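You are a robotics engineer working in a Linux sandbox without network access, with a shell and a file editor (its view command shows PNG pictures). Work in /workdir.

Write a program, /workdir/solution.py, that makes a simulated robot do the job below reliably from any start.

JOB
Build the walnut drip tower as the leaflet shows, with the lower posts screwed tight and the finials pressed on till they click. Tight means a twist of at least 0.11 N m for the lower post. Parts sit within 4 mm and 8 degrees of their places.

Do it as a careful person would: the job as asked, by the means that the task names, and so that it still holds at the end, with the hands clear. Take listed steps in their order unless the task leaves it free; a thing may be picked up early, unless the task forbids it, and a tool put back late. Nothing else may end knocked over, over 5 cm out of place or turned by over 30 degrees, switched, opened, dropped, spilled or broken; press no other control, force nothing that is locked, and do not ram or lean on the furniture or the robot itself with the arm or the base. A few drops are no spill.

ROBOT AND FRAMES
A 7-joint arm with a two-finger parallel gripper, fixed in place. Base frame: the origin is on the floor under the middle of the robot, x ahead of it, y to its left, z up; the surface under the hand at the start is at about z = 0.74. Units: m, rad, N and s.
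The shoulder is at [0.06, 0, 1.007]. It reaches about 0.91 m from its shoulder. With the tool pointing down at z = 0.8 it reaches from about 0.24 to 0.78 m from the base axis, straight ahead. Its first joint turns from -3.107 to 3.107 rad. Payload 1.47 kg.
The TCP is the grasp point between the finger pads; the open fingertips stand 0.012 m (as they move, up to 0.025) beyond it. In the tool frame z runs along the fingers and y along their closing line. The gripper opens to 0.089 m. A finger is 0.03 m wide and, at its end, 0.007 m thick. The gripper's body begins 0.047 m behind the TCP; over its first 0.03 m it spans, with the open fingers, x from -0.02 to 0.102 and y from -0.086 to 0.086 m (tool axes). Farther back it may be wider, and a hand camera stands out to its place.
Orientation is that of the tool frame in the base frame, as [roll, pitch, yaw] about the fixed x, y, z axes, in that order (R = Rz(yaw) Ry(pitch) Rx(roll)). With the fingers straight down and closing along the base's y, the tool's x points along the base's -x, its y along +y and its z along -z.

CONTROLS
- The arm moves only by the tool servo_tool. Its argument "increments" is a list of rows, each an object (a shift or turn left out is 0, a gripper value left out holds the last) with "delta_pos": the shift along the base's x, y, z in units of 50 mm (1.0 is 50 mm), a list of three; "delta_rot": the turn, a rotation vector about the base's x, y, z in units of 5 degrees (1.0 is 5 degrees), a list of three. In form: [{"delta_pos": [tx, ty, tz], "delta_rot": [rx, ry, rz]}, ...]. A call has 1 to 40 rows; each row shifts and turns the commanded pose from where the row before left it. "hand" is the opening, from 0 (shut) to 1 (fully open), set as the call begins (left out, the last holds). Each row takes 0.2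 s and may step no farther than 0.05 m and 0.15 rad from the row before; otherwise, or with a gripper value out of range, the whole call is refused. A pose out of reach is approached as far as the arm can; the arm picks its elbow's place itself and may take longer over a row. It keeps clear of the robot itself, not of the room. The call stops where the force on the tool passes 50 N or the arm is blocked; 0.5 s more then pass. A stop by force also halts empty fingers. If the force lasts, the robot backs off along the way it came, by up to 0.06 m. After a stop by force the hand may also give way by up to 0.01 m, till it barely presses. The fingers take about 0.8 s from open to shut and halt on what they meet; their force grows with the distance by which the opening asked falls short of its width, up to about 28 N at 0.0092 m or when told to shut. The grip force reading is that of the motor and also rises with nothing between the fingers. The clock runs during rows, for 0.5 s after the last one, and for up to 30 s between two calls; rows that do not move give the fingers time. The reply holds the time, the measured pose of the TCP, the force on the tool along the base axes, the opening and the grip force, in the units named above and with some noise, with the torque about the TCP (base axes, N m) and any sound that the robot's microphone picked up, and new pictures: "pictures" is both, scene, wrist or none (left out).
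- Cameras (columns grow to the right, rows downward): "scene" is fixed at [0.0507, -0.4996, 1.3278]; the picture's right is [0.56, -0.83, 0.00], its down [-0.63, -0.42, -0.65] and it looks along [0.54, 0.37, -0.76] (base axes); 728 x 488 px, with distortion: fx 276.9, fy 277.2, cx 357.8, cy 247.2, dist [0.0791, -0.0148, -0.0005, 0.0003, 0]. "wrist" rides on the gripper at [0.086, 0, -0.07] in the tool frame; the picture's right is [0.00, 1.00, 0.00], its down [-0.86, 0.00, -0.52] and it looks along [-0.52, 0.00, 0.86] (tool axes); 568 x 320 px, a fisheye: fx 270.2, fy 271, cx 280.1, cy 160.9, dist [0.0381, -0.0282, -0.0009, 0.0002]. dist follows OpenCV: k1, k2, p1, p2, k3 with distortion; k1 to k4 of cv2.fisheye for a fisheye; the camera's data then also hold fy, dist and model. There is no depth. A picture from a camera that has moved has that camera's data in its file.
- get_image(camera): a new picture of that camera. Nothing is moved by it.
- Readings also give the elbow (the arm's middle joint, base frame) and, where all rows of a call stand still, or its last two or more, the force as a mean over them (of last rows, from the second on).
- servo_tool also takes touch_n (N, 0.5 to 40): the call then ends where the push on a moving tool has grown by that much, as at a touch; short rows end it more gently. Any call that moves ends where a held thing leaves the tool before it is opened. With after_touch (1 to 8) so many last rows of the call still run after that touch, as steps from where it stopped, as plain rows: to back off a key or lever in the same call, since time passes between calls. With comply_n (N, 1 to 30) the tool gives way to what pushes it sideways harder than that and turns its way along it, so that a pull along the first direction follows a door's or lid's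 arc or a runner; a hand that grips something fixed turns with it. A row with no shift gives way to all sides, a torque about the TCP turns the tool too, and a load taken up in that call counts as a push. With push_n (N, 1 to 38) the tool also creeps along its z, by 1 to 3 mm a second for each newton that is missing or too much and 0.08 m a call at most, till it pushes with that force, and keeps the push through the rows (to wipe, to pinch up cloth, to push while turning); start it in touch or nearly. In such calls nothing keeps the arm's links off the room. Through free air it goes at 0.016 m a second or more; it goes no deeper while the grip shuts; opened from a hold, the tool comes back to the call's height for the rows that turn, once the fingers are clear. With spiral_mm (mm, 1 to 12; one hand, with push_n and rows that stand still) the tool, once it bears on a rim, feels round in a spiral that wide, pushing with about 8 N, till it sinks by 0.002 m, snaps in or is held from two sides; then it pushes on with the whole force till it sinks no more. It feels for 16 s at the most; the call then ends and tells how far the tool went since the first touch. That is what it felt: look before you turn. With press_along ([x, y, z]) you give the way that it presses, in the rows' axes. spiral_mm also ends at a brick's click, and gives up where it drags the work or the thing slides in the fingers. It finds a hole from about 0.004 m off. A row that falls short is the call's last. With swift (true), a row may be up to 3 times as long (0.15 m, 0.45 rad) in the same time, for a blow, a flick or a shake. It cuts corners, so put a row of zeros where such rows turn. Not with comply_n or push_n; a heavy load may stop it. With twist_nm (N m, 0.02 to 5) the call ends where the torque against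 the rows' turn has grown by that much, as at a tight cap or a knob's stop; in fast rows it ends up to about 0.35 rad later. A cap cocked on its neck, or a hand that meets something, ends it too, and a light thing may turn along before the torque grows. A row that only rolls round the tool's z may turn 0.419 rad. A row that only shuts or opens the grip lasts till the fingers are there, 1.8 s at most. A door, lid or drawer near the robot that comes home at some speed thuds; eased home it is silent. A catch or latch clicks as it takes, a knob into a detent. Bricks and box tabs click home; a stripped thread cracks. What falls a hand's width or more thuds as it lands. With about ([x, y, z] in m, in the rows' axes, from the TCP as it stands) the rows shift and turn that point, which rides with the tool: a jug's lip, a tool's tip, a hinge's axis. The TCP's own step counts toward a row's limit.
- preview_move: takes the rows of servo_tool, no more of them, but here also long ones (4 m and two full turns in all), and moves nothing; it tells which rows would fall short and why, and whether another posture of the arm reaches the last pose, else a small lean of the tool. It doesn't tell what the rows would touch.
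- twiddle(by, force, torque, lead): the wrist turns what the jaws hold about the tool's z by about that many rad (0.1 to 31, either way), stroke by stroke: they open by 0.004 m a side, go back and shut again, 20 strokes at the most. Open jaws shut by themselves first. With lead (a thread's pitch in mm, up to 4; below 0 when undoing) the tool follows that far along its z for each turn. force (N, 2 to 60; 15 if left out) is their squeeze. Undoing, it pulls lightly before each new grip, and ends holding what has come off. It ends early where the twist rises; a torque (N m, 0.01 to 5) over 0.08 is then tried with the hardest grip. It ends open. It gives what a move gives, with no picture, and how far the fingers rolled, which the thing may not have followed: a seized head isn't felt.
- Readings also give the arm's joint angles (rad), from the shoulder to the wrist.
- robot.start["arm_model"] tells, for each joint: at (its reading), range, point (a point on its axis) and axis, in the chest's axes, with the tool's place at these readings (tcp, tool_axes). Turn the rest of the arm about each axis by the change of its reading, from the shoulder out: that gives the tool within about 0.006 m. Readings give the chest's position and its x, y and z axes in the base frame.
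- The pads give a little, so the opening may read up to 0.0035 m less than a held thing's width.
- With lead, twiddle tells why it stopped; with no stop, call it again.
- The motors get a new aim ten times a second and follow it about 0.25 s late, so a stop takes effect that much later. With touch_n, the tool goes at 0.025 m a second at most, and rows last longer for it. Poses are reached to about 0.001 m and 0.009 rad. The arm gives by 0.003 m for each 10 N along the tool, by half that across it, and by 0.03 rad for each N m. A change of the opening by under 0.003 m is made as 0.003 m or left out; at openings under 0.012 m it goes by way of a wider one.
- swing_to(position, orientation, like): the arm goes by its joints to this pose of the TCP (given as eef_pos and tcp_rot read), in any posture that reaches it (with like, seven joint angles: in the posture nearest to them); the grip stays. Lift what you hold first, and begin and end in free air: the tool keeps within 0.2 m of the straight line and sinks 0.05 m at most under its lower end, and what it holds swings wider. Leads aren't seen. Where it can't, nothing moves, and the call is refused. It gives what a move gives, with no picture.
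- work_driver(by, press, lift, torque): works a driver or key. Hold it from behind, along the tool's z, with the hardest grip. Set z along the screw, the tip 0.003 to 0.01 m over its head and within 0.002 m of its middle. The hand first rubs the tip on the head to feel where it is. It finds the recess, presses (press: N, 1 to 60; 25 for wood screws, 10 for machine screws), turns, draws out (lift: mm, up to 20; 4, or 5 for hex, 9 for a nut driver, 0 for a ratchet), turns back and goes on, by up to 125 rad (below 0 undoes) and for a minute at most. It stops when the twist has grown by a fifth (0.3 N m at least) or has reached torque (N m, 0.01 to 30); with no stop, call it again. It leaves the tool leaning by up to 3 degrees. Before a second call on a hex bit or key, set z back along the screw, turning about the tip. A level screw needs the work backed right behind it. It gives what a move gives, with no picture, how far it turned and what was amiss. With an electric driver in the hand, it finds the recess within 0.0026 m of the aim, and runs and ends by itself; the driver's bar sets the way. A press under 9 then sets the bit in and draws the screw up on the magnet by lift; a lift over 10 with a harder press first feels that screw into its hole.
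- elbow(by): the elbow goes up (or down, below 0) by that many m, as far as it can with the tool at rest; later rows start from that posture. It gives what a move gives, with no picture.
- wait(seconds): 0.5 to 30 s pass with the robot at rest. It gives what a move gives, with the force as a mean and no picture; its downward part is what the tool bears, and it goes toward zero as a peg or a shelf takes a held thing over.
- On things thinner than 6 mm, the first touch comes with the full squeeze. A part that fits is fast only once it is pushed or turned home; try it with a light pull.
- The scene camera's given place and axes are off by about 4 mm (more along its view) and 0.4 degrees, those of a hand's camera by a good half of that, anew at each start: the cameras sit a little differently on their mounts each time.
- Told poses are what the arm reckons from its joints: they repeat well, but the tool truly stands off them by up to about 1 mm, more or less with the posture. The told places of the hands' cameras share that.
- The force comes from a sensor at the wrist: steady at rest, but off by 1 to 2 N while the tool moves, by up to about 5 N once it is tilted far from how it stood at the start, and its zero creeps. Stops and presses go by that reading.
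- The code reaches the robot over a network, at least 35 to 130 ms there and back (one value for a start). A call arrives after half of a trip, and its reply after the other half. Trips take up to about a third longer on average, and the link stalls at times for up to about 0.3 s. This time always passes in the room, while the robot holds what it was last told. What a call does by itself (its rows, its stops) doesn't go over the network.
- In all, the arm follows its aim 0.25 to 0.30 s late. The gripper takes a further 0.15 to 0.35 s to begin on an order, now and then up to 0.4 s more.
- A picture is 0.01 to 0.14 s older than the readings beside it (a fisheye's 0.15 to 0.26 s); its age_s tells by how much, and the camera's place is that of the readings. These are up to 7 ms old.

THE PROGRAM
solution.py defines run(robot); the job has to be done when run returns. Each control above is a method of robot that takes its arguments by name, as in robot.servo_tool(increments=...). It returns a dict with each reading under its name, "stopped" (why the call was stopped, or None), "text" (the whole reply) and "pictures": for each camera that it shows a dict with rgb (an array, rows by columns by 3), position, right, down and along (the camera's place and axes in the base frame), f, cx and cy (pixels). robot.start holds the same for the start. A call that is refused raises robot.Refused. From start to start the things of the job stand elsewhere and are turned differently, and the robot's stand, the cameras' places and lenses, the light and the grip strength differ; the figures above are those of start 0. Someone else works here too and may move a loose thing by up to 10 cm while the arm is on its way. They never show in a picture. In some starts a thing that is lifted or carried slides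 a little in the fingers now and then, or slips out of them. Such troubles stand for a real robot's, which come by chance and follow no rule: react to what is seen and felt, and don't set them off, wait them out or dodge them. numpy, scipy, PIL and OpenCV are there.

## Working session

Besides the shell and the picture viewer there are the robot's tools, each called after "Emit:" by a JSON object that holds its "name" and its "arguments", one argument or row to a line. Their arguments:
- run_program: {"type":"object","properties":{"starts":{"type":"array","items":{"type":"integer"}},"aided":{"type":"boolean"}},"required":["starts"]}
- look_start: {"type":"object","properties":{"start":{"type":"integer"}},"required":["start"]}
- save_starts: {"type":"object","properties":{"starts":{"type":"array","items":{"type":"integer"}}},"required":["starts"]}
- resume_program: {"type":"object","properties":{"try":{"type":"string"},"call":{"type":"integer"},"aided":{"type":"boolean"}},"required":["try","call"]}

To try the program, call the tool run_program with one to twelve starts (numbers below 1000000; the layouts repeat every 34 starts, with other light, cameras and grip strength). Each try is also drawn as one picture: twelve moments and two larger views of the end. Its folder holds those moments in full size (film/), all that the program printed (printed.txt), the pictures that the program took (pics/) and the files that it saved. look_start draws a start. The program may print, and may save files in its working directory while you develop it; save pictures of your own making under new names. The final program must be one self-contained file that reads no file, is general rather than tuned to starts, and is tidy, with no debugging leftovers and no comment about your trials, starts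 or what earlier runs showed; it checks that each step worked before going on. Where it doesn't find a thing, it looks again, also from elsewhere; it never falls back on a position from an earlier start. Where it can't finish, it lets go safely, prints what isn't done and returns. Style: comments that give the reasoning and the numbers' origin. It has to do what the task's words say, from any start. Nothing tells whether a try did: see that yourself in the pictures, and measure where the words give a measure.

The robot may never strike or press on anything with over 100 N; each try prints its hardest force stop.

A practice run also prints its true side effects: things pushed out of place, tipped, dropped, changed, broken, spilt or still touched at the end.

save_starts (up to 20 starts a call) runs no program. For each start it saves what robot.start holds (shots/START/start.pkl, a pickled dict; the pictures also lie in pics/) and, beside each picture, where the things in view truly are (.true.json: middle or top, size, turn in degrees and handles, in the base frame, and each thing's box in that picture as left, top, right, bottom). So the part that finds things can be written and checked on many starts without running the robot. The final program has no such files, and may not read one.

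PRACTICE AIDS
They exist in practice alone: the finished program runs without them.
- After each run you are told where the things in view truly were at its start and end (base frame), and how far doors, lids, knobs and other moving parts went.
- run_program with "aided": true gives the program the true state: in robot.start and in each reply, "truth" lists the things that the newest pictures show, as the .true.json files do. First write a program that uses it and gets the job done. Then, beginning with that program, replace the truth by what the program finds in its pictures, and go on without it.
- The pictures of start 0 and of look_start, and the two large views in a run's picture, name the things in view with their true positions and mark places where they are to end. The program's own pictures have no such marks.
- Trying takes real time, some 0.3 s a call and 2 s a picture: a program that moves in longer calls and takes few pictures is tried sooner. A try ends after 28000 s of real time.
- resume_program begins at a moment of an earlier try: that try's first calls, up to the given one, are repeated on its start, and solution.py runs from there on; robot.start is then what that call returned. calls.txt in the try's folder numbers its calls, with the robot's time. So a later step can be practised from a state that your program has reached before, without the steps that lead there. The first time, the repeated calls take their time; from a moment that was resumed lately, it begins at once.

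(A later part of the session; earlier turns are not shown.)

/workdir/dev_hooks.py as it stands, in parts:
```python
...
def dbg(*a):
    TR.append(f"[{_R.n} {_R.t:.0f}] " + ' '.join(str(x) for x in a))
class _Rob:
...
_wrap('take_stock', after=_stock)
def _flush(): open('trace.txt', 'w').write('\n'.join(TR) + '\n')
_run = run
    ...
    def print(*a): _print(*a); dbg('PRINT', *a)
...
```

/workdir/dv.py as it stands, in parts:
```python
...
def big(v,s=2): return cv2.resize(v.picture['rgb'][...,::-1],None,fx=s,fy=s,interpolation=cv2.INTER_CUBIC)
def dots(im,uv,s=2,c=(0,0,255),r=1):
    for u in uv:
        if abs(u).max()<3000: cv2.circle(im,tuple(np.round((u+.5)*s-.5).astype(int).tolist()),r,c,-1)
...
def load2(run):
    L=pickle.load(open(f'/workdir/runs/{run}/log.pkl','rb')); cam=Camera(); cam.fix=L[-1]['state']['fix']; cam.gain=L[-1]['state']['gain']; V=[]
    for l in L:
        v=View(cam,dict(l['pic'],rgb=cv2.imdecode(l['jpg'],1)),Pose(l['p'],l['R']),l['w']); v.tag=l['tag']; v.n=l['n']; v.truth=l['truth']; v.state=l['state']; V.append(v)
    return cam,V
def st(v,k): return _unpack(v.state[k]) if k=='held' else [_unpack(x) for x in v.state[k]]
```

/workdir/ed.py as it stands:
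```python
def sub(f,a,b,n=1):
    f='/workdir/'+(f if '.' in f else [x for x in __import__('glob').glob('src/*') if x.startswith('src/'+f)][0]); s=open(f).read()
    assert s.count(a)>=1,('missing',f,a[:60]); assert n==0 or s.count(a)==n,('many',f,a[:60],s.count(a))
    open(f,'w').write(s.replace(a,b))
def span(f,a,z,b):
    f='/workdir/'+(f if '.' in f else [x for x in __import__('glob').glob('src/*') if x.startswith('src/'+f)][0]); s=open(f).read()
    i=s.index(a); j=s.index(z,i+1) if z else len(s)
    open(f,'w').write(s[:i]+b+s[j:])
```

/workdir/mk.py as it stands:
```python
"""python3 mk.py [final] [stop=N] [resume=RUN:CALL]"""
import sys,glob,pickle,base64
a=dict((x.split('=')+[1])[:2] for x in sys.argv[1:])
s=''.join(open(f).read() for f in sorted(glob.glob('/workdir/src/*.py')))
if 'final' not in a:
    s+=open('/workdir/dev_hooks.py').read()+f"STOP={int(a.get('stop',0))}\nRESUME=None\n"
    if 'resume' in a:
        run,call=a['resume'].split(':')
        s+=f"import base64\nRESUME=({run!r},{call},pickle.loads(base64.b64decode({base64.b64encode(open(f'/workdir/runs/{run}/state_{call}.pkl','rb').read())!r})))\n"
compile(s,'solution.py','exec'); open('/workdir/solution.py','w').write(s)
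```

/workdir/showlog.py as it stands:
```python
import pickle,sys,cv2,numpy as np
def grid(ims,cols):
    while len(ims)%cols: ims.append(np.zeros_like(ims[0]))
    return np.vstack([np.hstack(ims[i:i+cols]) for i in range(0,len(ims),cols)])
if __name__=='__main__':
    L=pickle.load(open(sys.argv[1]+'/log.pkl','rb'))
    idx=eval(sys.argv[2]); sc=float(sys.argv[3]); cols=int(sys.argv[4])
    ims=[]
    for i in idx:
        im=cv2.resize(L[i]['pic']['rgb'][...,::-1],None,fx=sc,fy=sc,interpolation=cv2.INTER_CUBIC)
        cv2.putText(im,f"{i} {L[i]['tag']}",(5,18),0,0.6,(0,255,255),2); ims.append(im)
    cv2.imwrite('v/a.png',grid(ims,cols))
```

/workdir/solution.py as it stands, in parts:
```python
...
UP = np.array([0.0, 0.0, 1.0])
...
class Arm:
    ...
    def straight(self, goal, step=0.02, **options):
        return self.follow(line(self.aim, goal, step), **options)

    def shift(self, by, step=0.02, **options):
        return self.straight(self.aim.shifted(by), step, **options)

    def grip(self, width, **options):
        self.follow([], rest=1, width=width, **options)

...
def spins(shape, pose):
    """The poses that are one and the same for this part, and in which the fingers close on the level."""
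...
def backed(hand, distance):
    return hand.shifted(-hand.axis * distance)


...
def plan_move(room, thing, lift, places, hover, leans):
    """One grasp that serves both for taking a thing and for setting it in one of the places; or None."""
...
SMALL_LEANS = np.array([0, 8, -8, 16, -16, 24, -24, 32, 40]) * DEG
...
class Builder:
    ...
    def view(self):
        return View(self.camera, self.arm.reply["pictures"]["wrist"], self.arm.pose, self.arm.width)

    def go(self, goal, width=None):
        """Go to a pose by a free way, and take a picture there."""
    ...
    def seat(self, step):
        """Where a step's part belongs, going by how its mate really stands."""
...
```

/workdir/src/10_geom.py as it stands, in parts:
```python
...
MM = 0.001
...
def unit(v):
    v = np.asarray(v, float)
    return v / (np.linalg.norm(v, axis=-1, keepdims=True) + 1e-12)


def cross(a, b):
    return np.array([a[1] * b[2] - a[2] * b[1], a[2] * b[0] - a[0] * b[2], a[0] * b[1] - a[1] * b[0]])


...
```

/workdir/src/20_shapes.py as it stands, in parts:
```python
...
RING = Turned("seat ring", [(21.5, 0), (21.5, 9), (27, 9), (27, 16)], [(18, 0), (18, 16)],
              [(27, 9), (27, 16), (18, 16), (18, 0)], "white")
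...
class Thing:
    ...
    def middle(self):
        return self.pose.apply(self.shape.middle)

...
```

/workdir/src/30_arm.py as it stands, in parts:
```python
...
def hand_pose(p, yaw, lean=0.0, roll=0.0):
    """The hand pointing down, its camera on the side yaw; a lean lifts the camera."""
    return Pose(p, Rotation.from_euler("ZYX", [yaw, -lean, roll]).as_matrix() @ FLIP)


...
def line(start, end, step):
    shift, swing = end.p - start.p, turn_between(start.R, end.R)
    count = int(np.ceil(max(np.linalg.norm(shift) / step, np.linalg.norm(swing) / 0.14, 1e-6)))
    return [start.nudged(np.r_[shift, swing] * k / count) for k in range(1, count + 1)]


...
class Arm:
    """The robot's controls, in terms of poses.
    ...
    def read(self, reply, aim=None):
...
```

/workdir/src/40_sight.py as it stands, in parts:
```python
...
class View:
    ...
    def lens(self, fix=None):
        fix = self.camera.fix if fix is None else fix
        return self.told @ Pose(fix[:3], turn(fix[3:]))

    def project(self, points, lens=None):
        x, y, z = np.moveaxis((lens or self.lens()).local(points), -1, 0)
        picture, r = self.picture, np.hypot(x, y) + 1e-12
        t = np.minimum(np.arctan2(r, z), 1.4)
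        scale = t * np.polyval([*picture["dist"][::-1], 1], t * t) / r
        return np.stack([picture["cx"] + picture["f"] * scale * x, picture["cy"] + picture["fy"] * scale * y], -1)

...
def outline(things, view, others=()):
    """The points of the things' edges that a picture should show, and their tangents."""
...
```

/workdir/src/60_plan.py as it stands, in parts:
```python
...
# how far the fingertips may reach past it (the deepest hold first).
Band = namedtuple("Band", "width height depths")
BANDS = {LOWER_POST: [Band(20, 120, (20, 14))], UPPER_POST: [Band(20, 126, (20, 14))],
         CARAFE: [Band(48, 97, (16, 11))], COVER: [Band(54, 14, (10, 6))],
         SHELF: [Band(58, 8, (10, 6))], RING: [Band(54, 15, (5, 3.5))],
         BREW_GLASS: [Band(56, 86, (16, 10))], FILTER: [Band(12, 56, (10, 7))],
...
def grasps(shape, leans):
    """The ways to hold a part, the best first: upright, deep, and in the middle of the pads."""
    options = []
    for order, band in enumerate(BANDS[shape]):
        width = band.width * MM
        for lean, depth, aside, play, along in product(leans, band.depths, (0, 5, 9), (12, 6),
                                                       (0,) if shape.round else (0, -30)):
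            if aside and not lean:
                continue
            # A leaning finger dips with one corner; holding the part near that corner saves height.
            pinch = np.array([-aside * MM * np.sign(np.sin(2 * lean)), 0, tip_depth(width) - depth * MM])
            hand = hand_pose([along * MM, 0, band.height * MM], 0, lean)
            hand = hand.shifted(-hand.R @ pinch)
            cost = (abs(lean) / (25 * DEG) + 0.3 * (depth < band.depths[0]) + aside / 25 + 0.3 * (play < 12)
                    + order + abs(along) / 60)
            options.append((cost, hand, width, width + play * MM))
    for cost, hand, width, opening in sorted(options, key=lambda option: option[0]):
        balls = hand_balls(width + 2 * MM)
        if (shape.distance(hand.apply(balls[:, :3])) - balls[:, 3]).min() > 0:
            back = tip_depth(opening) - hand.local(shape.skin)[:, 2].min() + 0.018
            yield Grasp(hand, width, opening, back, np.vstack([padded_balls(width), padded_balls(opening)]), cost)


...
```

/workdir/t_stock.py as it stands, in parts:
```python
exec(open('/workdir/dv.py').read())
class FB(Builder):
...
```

```bash
cd /workdir && ls start0 start0/pics shots/0 shots/0/pics; cat shots/0/pics/*scene*.true.json | head -c 5000
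```

```text
shots/0:
pics
start.pkl

shots/0/pics:
000_scene.json
000_scene.png
000_scene.true.json
000_wrist.json
000_wrist.png
000_wrist.true.json

start0:
pics

start0/pics:
000_scene.json
000_scene.png
000_wrist.json
000_wrist.png
{"time_s": 0.0, "things": [{"name": "walnut tower base", "centre": [0.454, -0.121, 0.754], "size": [0.19, 0.12, 0.028], "yaw": -158.0, "tilt": 0, "foot_top_z": [0.74, 0.768], "box": [297, 208, 356, 266]}, {"name": "upper post", "centre": [0.556, 0.085, 0.82], "size": [0.02, 0.02, 0.148], "yaw": -90.0, "tilt": 0, "foot_top_z": [0.746, 0.894], "box": [288, 149, 302, 191]}, {"name": "tower shelf", "centre": [0.544, -0.425, 0.758], "size": [0.184, 0.058, 0.01], "yaw": -90.0, "tilt": 0, "foot_top_z": [0.753, 0.763], "box": [405, 236, 483, 285]}, {"name": "white seat ring", "centre": [0.384, -0.355, 0.754], "size": [0.054, 0.054, 0.016], "yaw": -90.0, "tilt": 0, "foot_top_z": [0.746, 0.762], "box": [376, 280, 399, 300]}, {"name": "upper post", "centre": [0.556, 0.03, 0.82], "size": [0.02, 0.02, 0.148], "yaw": -90.0, "tilt": 0, "foot_top_z": [0.746, 0.894], "box": [302, 155, 314, 196]}, {"name": "tower shelf", "centre": [0.462, -0.425, 0.758], "size": [0.184, 0.058, 0.01], "yaw": -90.0, "tilt": 0, "foot_top_z": [0.753, 0.763], "box": [390, 256, 472, 310]}, {"name": "white seat ring", "centre": [0.384, -0.43, 0.754], "size": [0.054, 0.054, 0.016], "yaw": -90.0, "tilt": 0, "foot_top_z": [0.746, 0.762], "box": [405, 295, 429, 318]}, {"name": "drip carafe", "centre": [0.466, 0.205, 0.796], "size": [0.081, 0.081, 0.1], "yaw": -90.0, "tilt": 0, "foot_top_z": [0.746, 0.846], "box": [233, 161, 265, 200]}, {"name": "carafe cover", "centre": [0.371, 0.22, 0.753], "size": [0.054, 0.054, 0.015], "yaw": -90.0, "tilt": 0, "foot_top_z": [0.746, 0.761], "box": [214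, 197, 234, 211]}, {"name": "brew glass", "centre": [0.421, 0.038, 0.793], "size": [0.056, 0.056, 0.094], "yaw": 109.0, "tilt": 0, "foot_top_z": [0.746, 0.84], "box": [262, 189, 288, 221]}, {"name": "stone filter", "centre": [0.339, 0.101, 0.775], "size": [0.048, 0.048, 0.058], "yaw": 156.0, "tilt": 0, "foot_top_z": [0.746, 0.804], "box": [235, 212, 253, 234]}, {"name": "shower dish", "centre": [0.254, -0.095, 0.748], "size": [0.059, 0.059, 0.016], "yaw": 44.0, "tilt": 0, "foot_top_z": [0.74, 0.756], "box": [257, 268, 283, 290]}, {"name": "drip valve", "centre": [0.337, -0.6, 0.754], "size": [0.048, 0.048, 0.048], "yaw": 111.0, "tilt": 61, "foot_top_z": [0.717, 0.79], "box": [475, 359, 505, 392]}, {"name": "water glass", "centre": [0.28, 0.211, 0.794], "size": [0.06, 0.06, 0.096], "yaw": 5.0, "tilt": 0, "foot_top_z": [0.746, 0.842], "box": [173, 191, 208, 228]}, {"name": "tower lid", "centre": [0.308, -0.4, 0.76], "size": [0.061, 0.061, 0.028], "yaw": -90.0, "tilt": 0, "foot_top_z": [0.746, 0.774], "box": [374, 312, 402, 340]}, {"name": "lower post", "centre": [0.556, 0.24, 0.824], "size": [0.02, 0.02, 0.157], "yaw": -90.0, "tilt": 0, "foot_top_z": [0.746, 0.903], "box": [250, 130, 267, 175]}]}
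```

```bash
cd /workdir && sed -n 100,112p runs/011_start6/calls.txt | cut -c1-400; ls runs/011_start6 runs/011_start6/pics | head -40; python3 - <<'E'
exec(open('dv.py').read())
cam,V=load2('011_start6')
for i,v in enumerate(V):
    if 100<v.n<125: print(i,v.n,v.tag,v.hand.p*1000,v.width)
E
```

```text
100 445.7 s servo_tool
101 446.9 s servo_tool
102 448.3 s servo_tool
103 449.9 s servo_tool
104 452.3 s servo_tool
105 454.1 s servo_tool
106 455.4 s servo_tool
107 456.4 s servo_tool
108 458.4 s servo_tool
109 459.8 s servo_tool
110 461.1 s servo_tool
111 463.6 s servo_tool
112 465.4 s servo_tool
runs/011_start6:
calls.txt
film
film.png
log.pkl
pics
printed.txt
solution.py
state_103.pkl
state_113.pkl
state_124.pkl
state_135.pkl
state_146.pkl
state_157.pkl
state_169.pkl
state_179.pkl
state_18.pkl
state_38.pkl
state_58.pkl
state_73.pkl
state_88.pkl
trace.txt

runs/011_start6/pics:
000_scene.json
000_scene.png
000_wrist.json
000_wrist.png
002_wrist.json
002_wrist.png
005_wrist.json
005_wrist.png
006_wrist.json
006_wrist.png
008_wrist.json
008_wrist.png
009_wrist.json
009_wrist.png
011_wrist.json
011_wrist.png
42 102 let_go<mount<<module><_run_code [530.  314.  927.6] 0.0699
43 103 side_view<mount<<module><_run_code [573.7 259.  947.2] 0.0699
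44 104 side_view<take<bring<mount [573.8 159.2 859.2] 0.0659
45 105 take<bring<mount<<module> [592.4  91.8 799.4] 0.0659
46 110 let_go<take<bring<mount [593.4  92.1 799.8] 0.0652
47 111 hunt<<module><_run_code<_run_module_as_main [ 542.3   -3.6 1015.4] 0.0
48 112 hunt<<module><_run_code<_run_module_as_main [ 467.9   69.7 1014.9] 0.0
49 113 hunt<<module><_run_code<_run_module_as_main [ 512.9  165.3 1015.8] 0.0
50 114 side_view<take<bring<mount [574.8 160.9 859.8] 0.0655
51 115 take<bring<mount<<module> [592.8  93.  800.5] 0.0655
52 120 let_go<take<bring<mount [592.7  92.1 799.6] 0.0655
53 121 hunt<<module><_run_code<_run_module_as_main [ 542.4   -3.1 1015.7] 0.0
54 122 hunt<<module><_run_code<_run_module_as_main [ 467.6   70.  1015.4] 0.0
55 123 hunt<<module><_run_code<_run_module_as_main [ 513.2  164.8 1015.4] 0.0
```

```bash
cd /workdir && cat > ov.py <<'E'
exec(open('/workdir/dv.py').read())
def crop(v,p,r=60,s=5,things=(),others=()):
    uv=v.project(np.array([p]))[0]
    im=big(v,s)
    if things:
        im2=im.copy()
        pts,_=outline(list(things),v,others); dots(im2,v.project(pts),s,(0,0,255),1)
    x,y=int(uv[0]*s),int(uv[1]*s); R=r*s
    def c(im):
        im=np.pad(im,((R,R),(R,R),(0,0))); 
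        return im[max(y,0):max(y,0)+2*R,max(x,0):max(x,0)+2*R]
    return c(im2) if things else c(im)
def hs(ims):
    H=max(i.shape[0] for i in ims)
    return np.hstack([np.pad(i,((0,H-i.shape[0]),(0,4),(0,0))) for i in ims])
def vs(ims):
    H=max(i.shape[1] for i in ims)
    return np.vstack([np.pad(i,((0,4),(0,H-i.shape[1]),(0,0))) for i in ims])
def plane(v,o,u,w,ur,vr,res,tick=0.005,gain=1):
    U=np.arange(ur[0],ur[1],res);W=np.arange(vr[1],vr[0],-res)
    P=np.asarray(o)+U[None,:,None]*np.asarray(u)+W[:,None,None]*np.asarray(w)
    m=v.project(P).astype(np.float32)
    im=cv2.remap(v.picture['rgb'][...,::-1].copy(),m[...,0],m[...,1],cv2.INTER_CUBIC)
    im=np.clip(im*float(gain),0,255).astype(np.uint8)
    o2=im.copy()
    for t in np.arange(np.ceil(ur[0]/tick),ur[1]/tick):
        x=int(round((t*tick-ur[0])/res)); cv2.line(o2,(x,0),(x,im.shape[0]),(0,0,255) if t==0 else (255,255,0),1)
        if t%2==0:
            for q in (im,o2): cv2.putText(q,str(int(round(t*tick*1000))),(x+1,10),0,.35,(0,0,255))
    for t in np.arange(np.ceil(vr[0]/tick),vr[1]/tick):
        y=int(round((vr[1]-t*tick)/res)); cv2.line(o2,(0,y),(im.shape[1],y),(0,0,255) if t==0 else (255,255,0),1)
        if t%2==0:
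            for q in (im,o2): cv2.putText(q,str(int(round(t*tick*1000))),(0,y-1),0,.35,(0,0,255))
    return cv2.addWeighted(im,.8,o2,.2,0)
def side(v,o,w,h0,h1,res,axis=(0,0,1),**k):
    a=np.array(axis,float); u=unit(np.cross(np.array(o)-v.lens().p,a))
    return plane(v,o,u,a,(-w,w),(h0,h1),res,**k)
def top(v,o,w,res,h=None,**k): return plane(v,o,[1,0,0],[0,1,0],(-w,w),(-(h or w),h or w),res,**k)
E
python3 - <<'E'
exec(open('ov.py').read())
cam,V=load2('011_start6')
ring=[t for t in st(V[46],'loose')+st(V[45],'loose') if t.shape is RING and abs(t.pose.p[0]-.593)<.01 and abs(t.pose.p[1]-.092)<.01][-1]
ims=[crop(V[i],ring.middle,70,4,[ring]) for i in (44,45,46)]
cv2.imwrite('v/a.png',hs(ims))
E
```

```text
(no output)
```

View /workdir/v/a.png

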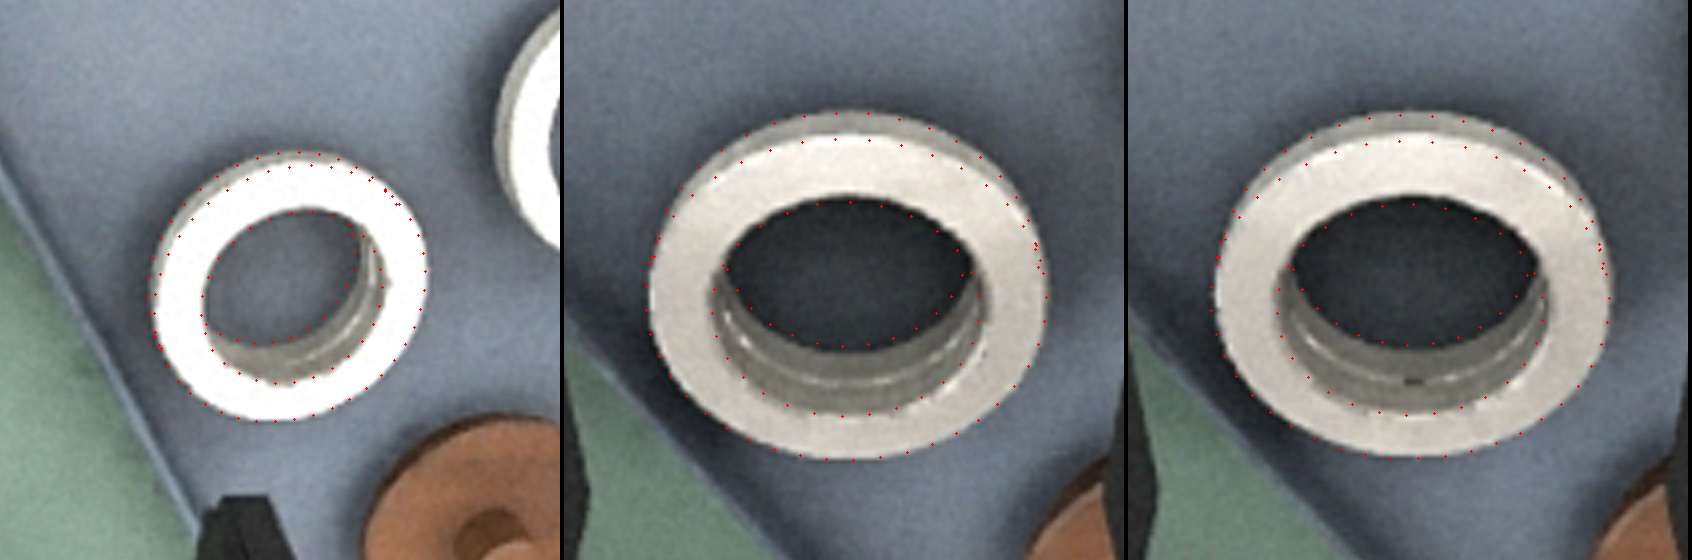

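```bash
cd /workdir && cat > /tmp/exp.py <<'E'

def _exp(b, step):
    thing = [t for t in b.room.loose if t.shape is RING and abs(t.pose.p[0]-.593)<.01 and abs(t.pose.p[1]-.092)<.01][0]
    plan = plan_move(b.room, thing, 0.035, spins(RING, b.seat(step)), 0.026, SMALL_LEANS)
    grasp = plan.grasp
    approach = backed(plan.pick @ grasp.hand, grasp.back)
    b.go(approach, grasp.opening)
    hand = plan.pick @ grasp.hand
    b.arm.straight(hand, 0.006, touch_n=6)
    print(b.arm.pose.p*1000, b.arm.width)
    for w in (0.056, 0.053, 0.050, 0.047, 0.044, 0.0):
        b.arm.grip(w, look=True); b.view()
        print(w, b.arm.width, b.arm.reply['grip_force'], b.arm.force)
    b.arm.shift(UP*0.03, rest=2, look=True); b.view()
    print(b.arm.width, b.arm.reply['grip_force'], b.arm.force)
    raise KeyboardInterrupt
Builder.mount = _exp
E
python3 mk.py resume=011_start6:103 && cat /tmp/exp.py >> solution.py
```

```text
(no output)
```

Emit:
{"name": "resume_program", "arguments": {
  "try": "011_start6",
  "call": 103,
  "aided": true
}}

```text
start 6: the program ran to its end; ended at 463 s after 9 calls; force stops 0; side effects: slowdrip seat is still touched; picture: runs/012_start6/film.png
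truly, at the start (base frame, m): walnut tower base middle [0.53, 0.314, 0.754], turned 38.0 degrees; upper post middle [0.403, 0.525, 0.82], turned -44.0 degrees; tower shelf middle [0.756, 0.155, 0.758], turned -45.0 degrees; white seat ring middle [0.593, 0.091, 0.754], turned -45.0 degrees; upper post middle [0.442, 0.487, 0.82], turned -44.0 degrees; tower shelf middle [0.698, 0.097, 0.758], turned -45.0 degrees; white seat ring middle [0.646, 0.038, 0.754], turned -45.0 degrees; drip carafe middle [0.254, 0.544, 0.796], turned -44.0 degrees; carafe cover middle [0.177, 0.486, 0.753], turned -44.0 degrees; brew glass middle [0.369, 0.187, 0.787], turned -173.0 degrees; stone filter middle [0.306, 0.428, 0.775], turned 168.0 degrees; shower dish middle [0.23, 0.327, 0.754], turned 80.0 degrees; drip valve middle [0.783, -0.139, 0.764], turned -80.0 degrees; water glass middle [0.128, 0.416, 0.794], turned -172.0 degrees; tower lid middle [0.55, 0.017, 0.76], turned -75.0 degrees; lower post middle [0.291, 0.633, 0.824], turned -44.0 degrees
truly, at the end (base frame, m): walnut tower base middle [0.531, 0.315, 0.754], turned 39.0 degrees; upper post middle [0.403, 0.525, 0.82], turned -44.0 degrees; tower shelf middle [0.756, 0.155, 0.758], turned -45.0 degrees; white seat ring middle [0.593, 0.092, 0.783], turned -43.0 degrees; upper post middle [0.442, 0.487, 0.82], turned -44.0 degrees; tower shelf middle [0.531, 0.315, 0.885], turned 39.0 degrees; white seat ring middle [0.646, 0.038, 0.754], turned -45.0 degrees; drip carafe middle [0.531, 0.314, 0.808], turned -94.0 degrees; carafe cover middle [0.532, 0.315, 0.858], turned -95.0 degrees; brew glass middle [0.369, 0.187, 0.787], turned -173.0 degrees; stone filter middle [0.306, 0.428, 0.775], turned 168.0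 degrees; shower dish middle [0.23, 0.327, 0.754], turned 80.0 degrees; drip valve middle [0.783, -0.139, 0.764], turned -80.0 degrees; water glass middle [0.128, 0.416, 0.794], turned -172.0 degrees; tower lid middle [0.55, 0.017, 0.76], turned -75.0 degrees; lower post middle [0.587, 0.36, 0.837], turned -72.0 degrees
[592.9  92.7 780.7] 0.0659
0.056 0.056 0.0 [-0.4 -0.   0. ]
0.053 0.0536 0.5 [-0.4 -0.1  0.1]
0.05 0.0503 1.5 [-0.4 -0.1  0.1]
0.047 0.0477 1.0 [-0.5  0.   0.1]
0.044 0.0445 1.8 [-0.5 -0.1  0.1]
0.0 0.0264 27.9 [-0.9 -0.2  1.4]
0.0264 27.6 [-0.6 -0.1  0. ]
```

```bash
cd /workdir && python3 - <<'E'
exec(open('ov.py').read())
cam,V=load2('012_start6')
ims=[cv2.resize(v.picture['rgb'][100:320,150:410,::-1],None,fx=1.7,fy=1.7,interpolation=cv2.INTER_CUBIC) for v in V]
cv2.imwrite('v/a.png',vs([hs(ims[:4]),hs(ims[4:])]))
E
```

```text
(no output)
```

View /workdir/v/a.png

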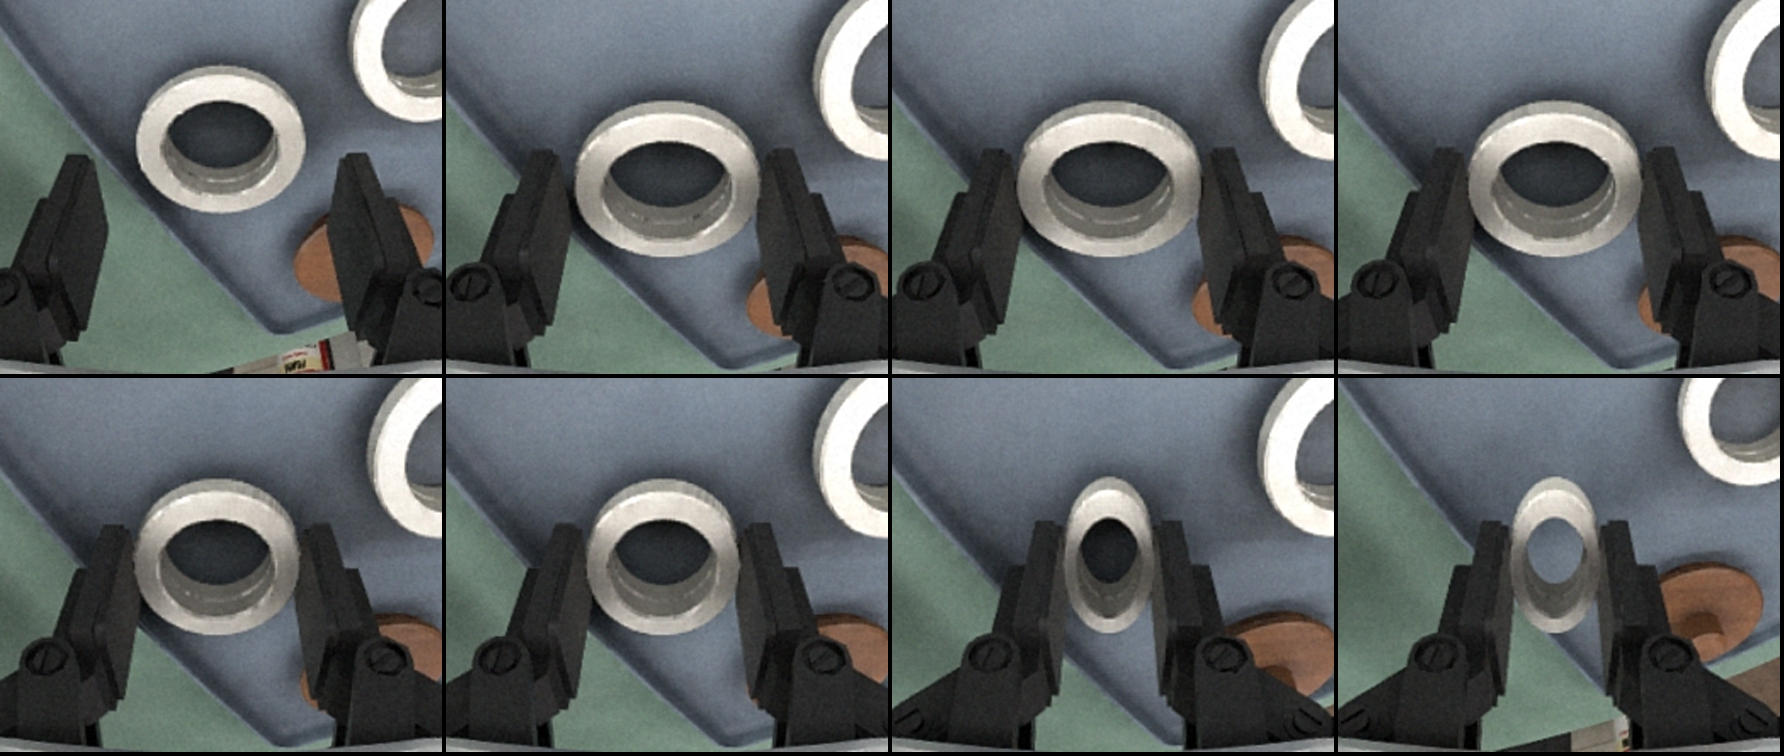

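```bash
cd /workdir && python3 - <<'E'
from ed import *
sub('60','''Band = namedtuple("Band", "width height depths")''','''# The rubber ring would squash across, so it is taken by its wall, off its axis:
# the edges of the 30 mm finger inside meet the bore 10 mm from the middle.
Band = namedtuple("Band", "width height depths off", defaults=[0])''')
sub('60','RING: [Band(54, 15, (5, 3.5))]','RING: [Band(17, 14, (4, 3), 18.5)]')
sub('60','hand_pose([along * MM, 0, band.height * MM], 0, lean)','hand_pose([along * MM, band.off * MM, band.height * MM], 0, lean)')
sub('dev_hooks.py','''def _flush()''','''_g = Arm.grip
def _grip(a, w, **k):
    _g(a, w, **k); dbg('    grip', round(w * 1000, 1), '->', round(a.width * 1000, 1), a.reply['grip_force'], a.force)
Arm.grip = _grip
def _flush()''')
E
python3 mk.py resume=011_start6:103
```

```text
(no output)
```

Emit:
{"name": "resume_program", "arguments": {
  "try": "011_start6",
  "call": 103,
  "aided": true
}}

```text
start 6: the program ran to its end; ended at 809 s after 220 calls; force stops 0; side effects: slowdrip seat is still touched; picture: runs/013_start6/film.png
truly, at the start (base frame, m): walnut tower base middle [0.53, 0.314, 0.754], turned 38.0 degrees; upper post middle [0.403, 0.525, 0.82], turned -44.0 degrees; tower shelf middle [0.756, 0.155, 0.758], turned -45.0 degrees; white seat ring middle [0.593, 0.091, 0.754], turned -45.0 degrees; upper post middle [0.442, 0.487, 0.82], turned -44.0 degrees; tower shelf middle [0.698, 0.097, 0.758], turned -45.0 degrees; white seat ring middle [0.646, 0.038, 0.754], turned -45.0 degrees; drip carafe middle [0.254, 0.544, 0.796], turned -44.0 degrees; carafe cover middle [0.177, 0.486, 0.753], turned -44.0 degrees; brew glass middle [0.369, 0.187, 0.787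], turned -173.0 degrees; stone filter middle [0.306, 0.428, 0.775], turned 168.0 degrees; shower dish middle [0.23, 0.327, 0.754], turned 80.0 degrees; drip valve middle [0.783, -0.139, 0.764], turned -80.0 degrees; water glass middle [0.128, 0.416, 0.794], turned -172.0 degrees; tower lid middle [0.55, 0.017, 0.76], turned -75.0 degrees; lower post middle [0.291, 0.633, 0.824], turned -44.0 degrees
truly, at the end (base frame, m): walnut tower base middle [0.531, 0.315, 0.754], turned 39.0 degrees; upper post middle [0.587, 0.36, 0.964], turned -66.0 degrees; tower shelf middle [0.531, 0.315, 1.023], turned 39.0 degrees; white seat ring middle [0.531, 0.316, 0.89], turned -18.0 degrees; upper post middle [0.475, 0.269, 0.964], turned -52.0 degrees; tower shelf middle [0.531, 0.315, 0.885], turned 39.0 degrees; white seat ring middle [0.53, 0.317, 1.036], turned -5.0 degrees; drip carafe middle [0.531, 0.314, 0.808], turned -94.0 degrees; carafe cover middle [0.532, 0.315, 0.858], turned -95.0 degrees; brew glass middle [0.531, 0.316, 0.921], turned -150.0 degrees; stone filter middle [0.53, 0.317, 0.931], turned 147.0 degrees; shower dish middle [0.531, 0.316, 0.97], turned 74.0 degrees; drip valve middle [0.783, -0.139, 0.764], turned -80.0 degrees; water glass middle [0.128, 0.416, 0.794], turned -172.0 degrees; tower lid middle [0.552, 0.017, 0.76], turned -74.0 degrees; lower post middle [0.587, 0.36, 0.837], turned -72.0 degrees
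Not finished: the seat ring doesn't go into its place
```

```bash
cd /workdir; grep -v "refit\|remeasure\|elbow" runs/013_start6/trace.txt | cut -c1-150 | head -130
```

```text
[103 0] ==== step 6 seat ring cpu 0 q3 0.138
[103 0] plan pick [15.   0.6 -0.2] place [39.1 -0.   0. ] cost 0.3 at [592.8  92.2 754.4] tilt 1
[108 458]     grip 0.0 -> 15.2 27.8 [-0.6 -0.1 -0. ]
[109 460]   hold [0.3 0.7 0.5] [ 0.2 -0.2  0. ] support 0.54 w 0.0152
[110 464]   hold [ 0.2 -0.   0.2] [ 0.4 -0.3  0. ] support 0.54 w 0.0152
[114 468]   lined up [ 0.4  0.1 -0.2] 0.1
[115 469]   inserted [0.5 0.3 1.1] [-1.4 -0.6  3.9]
[116 471]     grip 29.0 -> 29.3 0.0 [-0.7 -0.1  0.1]
[118 474] placed seat ring [0.6 0.1 0.8] tilt 0.7 rating 0.67
[118 474] ==== step 7 brew glass cpu 1 q3 0.26
[118 474] plan pick [15.  -0.6 -0.5] place [39.1 -0.   0. ] cost 0.0 at [368.2 186.8 786.8] tilt 1
[123 483]     grip 0.0 -> 55.3 28.0 [-0.6  0.   0.1]
[124 484]   hold [-0.6  0.8 -0.2] [-0.8  0.1 -0. ] support 0.49 w 0.0553
[125 488]   hold [ 0.7  0.3 -0.4] [-0.   0.4 -0. ] support 0.46 w 0.0553
[129 493]   lined up [ 0.1 -0.1  0.3] 0.2
[130 494]   inserted [ 0.1 -0.1 -1.5] [-0.4  0.  -0.7]
[131 496]     grip 68.0 -> 67.6 0.0 [-0.5  0.  -0.1]
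[133 499] placed brew glass [ 3.9  0.6 -1.6] tilt 1.9 rating 0.46
[133 499] ==== step 8 stone filter cpu 2 q3 0.138
[133 499] plan pick [60.  -0.5  0.1] place [39.3 -0.   0. ] cost 0.3 at [305.8 429.  776. ] tilt 0
[138 511]     grip 0.0 -> 11.6 28.2 [-0.6 -0.1  0.1]
[139 513]   hold [ 0.2 -0.3  0.6] [ 0.6 -0.1 -0. ] support 0.52 w 0.0116
[140 518]   hold [-0.6 -0.2  0.3] [-0.  -0.1 -0. ] support 0.57 w 0.0116
[144 522]   lined up [ 0.3 -0.3  0.3] 0.3
[145 527]   inserted [ 0.4  0.8 -0.1] [-0.9 -0.4  3.7]
[146 529]     grip 18.0 -> 18.1 0.1 [-0.5 -0.1  1.1]
[148 532] placed stone filter [ 0.2  1.2 -1.5] tilt 0.3 rating 0.55
[148 532] ==== step 9 shower dish cpu 6 q3 0.295
[148 532] plan pick [45.  -0.3 -0.9] place [38.9 -0.   0. ] cost 0.0 at [230.  327.2 754.2] tilt 1
[153 542]     grip 0.0 -> 58.0 27.8 [-0.6 -0.3  0.5]
[154 544]   hold [-0.5 -0.2  0.1] [0.2 0.2 0. ] support 0.55 w 0.058
[155 549]   hold [-0.1  0.2  0.2] [0.2 0.3 0. ] support 0.5 w 0.058
[159 553]   lined up [ 0.  -0.2  0.4] 0.2
[160 554]   inserted [ 0.1 -0.3 -1.9] [-0.7 -0.4 -0.1]
[161 556]     grip 71.0 -> 71.2 0.0 [-0.5 -0.2  0. ]
[163 559] placed shower dish [-0.4  1.  -4.8] tilt 0.9 rating 0.66
[163 559] ==== step 10 upper post cpu 7 q3 0.272
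[163 559] plan pick [45.   0.5  0.7] place [39.4 -0.   0. ] cost 0.0 at [441.6 488.  820.1] tilt 1
[168 567]     grip 0.0 -> 19.9 27.6 [-0.8 -0.1  0.3]
[169 568]   hold [-0.6  0.3  0. ] [-0.1 -0.  -0. ] support 0.64 w 0.0199
[170 575]   hold [-0.3 -0.3  0.1] [ 0.1 -0.   0. ] support 0.67 w 0.0199
[174 579]   lined up [-0.2  0.1  0.5] 0.0
[175 581]   inserted [-0.6 -0.4 -0. ] [-1.3 -0.5  2.9]
[176 582]     grip 32.0 -> 31.9 0.1 [-0.9 -0.3  1.2]
[178 586] placed upper post [ 0.  -0.2  0.7] tilt 0.2 rating 0.73
[178 586] ==== step 11 upper post cpu 8 q3 0.157
[178 586] plan pick [60.   8.  -0.1] place [39.5  8.   0. ] cost 0.32 at [402.3 526.3 820. ] tilt 0
[183 594]     grip 0.0 -> 19.2 27.7 [-0.6 -0.2  0.3]
[184 596]   hold [-0.7 -0.1 -0.6] [ 0.  -0.1  0. ] support 0.64 w 0.0192
[185 600]   hold [-1.3 -0.1 -0. ] [ 0.  -0.6  0. ] support 0.62 w 0.0192
[189 604]   lined up [0.2 0.8 0.2] 0.3
[190 606]   inserted [ 0.2 -0.2 -0.7] [-0.6 -0.5  1.6]
[191 608]     grip 32.0 -> 32.5 0.0 [-0.7 -0.5  0.8]
[193 611] placed upper post [-0.  -0.3 -0.2] tilt 0.2 rating 0.7
[193 611] ==== step 12 shelf cpu 9 q3 0.18
[193 611] plan pick [-45.   -0.   -0.4] place [38.9 -0.   0. ] cost 0.5 at [755.7 155.8 758.2] tilt 0
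[198 622]     grip 0.0 -> 58.0 27.5 [-0.7 -0.2  0. ]
[199 624]   hold [ 0.3 -0.  -0.3] [ 0.   0.3 -0.1] support 0.76 w 0.058
[200 630]   hold [ 0.5 -0.1  0.3] [-0.1  0.  -0. ] support 0.71 w 0.058
[204 634]   lined up [ 0.   0.1 -0. ] 0.3
[205 636]   inserted [-0.   0.6  0.9] [-1.  -0.6  3. ]
[206 638]     grip 70.0 -> 70.5 0.1 [-0.7 -0.3  1.3]
[208 640] placed shelf [ 0.5 -0.5  0.4] tilt 0.3 rating 0.73
[208 640] ==== step 13 finial cpu 10 q3 0.075
[208 640] plan pick [-30.    7.9  -0.1] place [39.2  8.   0. ] cost 0.62 at [785.8 -22.4 758.8] tilt 0
[213 651]     grip 0.0 -> 20.3 27.3 [-0.9 -0.5  2.7]
[214 652]   hold [ 0.1 -0.1  0.2] [ 0.  -0.2  0. ] support 0.3 w 0.0203
[215 658]   hold [ 0.5 -0.2  0.4] [-0.  0. -0.] support 0.31 w 0.0203
[219 662]   lined up [ 0.  -0.  -0.3] 0.4
[220 664]   inserted [0.8 0.5 3.4] [-1.  -0.5  6.7]
[221 667]     servo_tool 1062.5 [-3.9 -3.1 30.1] heard: snap
[222 669]     grip 33.0 -> 32.5 0.0 [-0.7 -0.4  0. ]
[224 672] placed finial [ 0.6 -0.5  0.9] tilt 0.4 rating 0.36
[224 672] ==== step 14 finial cpu 12 q3 -0.009
[224 672] plan pick [45.1 32.1 -0.1] place [39.4 32.   0. ] cost 1.94 at [846.7 150.3 753.3] tilt 0
[229 682]     grip 0.0 -> 20.7 28.2 [-0.5 -0.4 -0. ]
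[230 684]   hold [-0.2 -0.  -0.3] [-0.1 -0.  -0. ] support 0.34 w 0.0207
[231 690]   hold [ 0.  -0.2 -0.2] [-0.   0.1 -0. ] support 0.33 w 0.0207
[235 694]   lined up [-0.2 -0.4 -0.1] 0.3
[236 695]   inserted [0.1 0.2 2.5] [-0.6 -0.6  5.1]
[238 700]     grip 33.0 -> 33.3 0.1 [-0.6 -0.5  1.2]
[240 703] placed finial [-0.7 -0.9  2.5] tilt 0.7 rating 0.31
[240 703] ==== step 15 seat ring cpu 14 q3 0.117
[240 703] plan pick [-0.   1.  -0.1] place [39.1 -0.   0. ] cost 0.3 at [646.1  39.1 754.2] tilt 1
[245 716]     grip 0.0 -> 15.6 27.9 [-0.5  0.1  0.1]
[246 717]   hold [0.2 0.4 0.1] [-0.  -0.4  0. ] support 0.54 w 0.0156
[247 722]   hold [ 0.7 -0.  -0.2] [-0.1 -0.4 -0. ] support 0.56 w 0.0156
[251 727]   lined up [-0.2  0.2 -0. ] 0.1
[252 728]     servo_tool 1056.8 [-0.5 -0.2  0.3] stopped in row 5: touch
[255 732]     servo_tool 1056.6 [-0.5 -0.1  0.5] stopped in row 5: touch
[258 736]     servo_tool 1056.8 [-0.6 -0.2  0.1] stopped in row 5: touch
[261 740]     servo_tool 1056.8 [-0.4  0.  -0.1] stopped in row 5: touch
[264 744]     servo_tool 1056.7 [-0.5  0.1  0.1] stopped in row 5: touch
[267 748]     servo_tool 1056.7 [-0.5  0.   0.3] stopped in row 5: touch
[270 752]     servo_tool 1063.2 [-0.3 -0.1 -0.6] stopped in row 4: touch
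[273 755]     servo_tool 1064.7 [-0.5 -0.2  0.2] stopped in row 3: touch
[276 758]     servo_tool 1064.5 [-0.4 -0.1  0.5] stopped in row 3: touch
[279 761]     servo_tool 1064.8 [-0.3  0.   0.1] stopped in row 3: touch
[282 764]     servo_tool 1064.6 [-0.5  0.4  0.6] stopped in row 3: touch
[285 768]     servo_tool 1065.0 [-0.7  0.   0.5] stopped in row 4: touch
[288 771]     servo_tool 1065.0 [-0.7  0.   1. ] stopped in row 3: touch
[291 774]     servo_tool 1064.8 [-0.6 -0.3  0. ] stopped in row 3: touch
[294 777]     servo_tool 1064.5 [-0.2  0.  -0.1] stopped in row 3: touch
[297 780]     servo_tool 1064.5 [-0.3  0.   0.3] stopped in row 3: touch
[300 783]     servo_tool 1064.6 [-0.6  0.   0.4] stopped in row 3: touch
[303 786]     servo_tool 1064.8 [-0.5  0.   0.1] stopped in row 3: touch
[306 790]     servo_tool 1064.8 [-0.6  0.3  0.5] stopped in row 3: touch
[309 793]     servo_tool 1064.9 [-1.2 -0.4  0.5] stopped in row 4: touch
[312 797]     servo_tool 1056.9 [-0.5  0.   0.6] stopped in row 5: touch
[315 800]     servo_tool 1063.8 [-0.4 -0.4  0. ] stopped in row 4: touch
[318 803]     servo_tool 1064.4 [-0.3 -0.2 -0.1] stopped in row 3: touch
[321 806]     servo_tool 1064.4 [-0.4 -0.1  0. ] stopped in row 4: touch
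[323 808] PRINT Not finished: the seat ring doesn't go into its place
```

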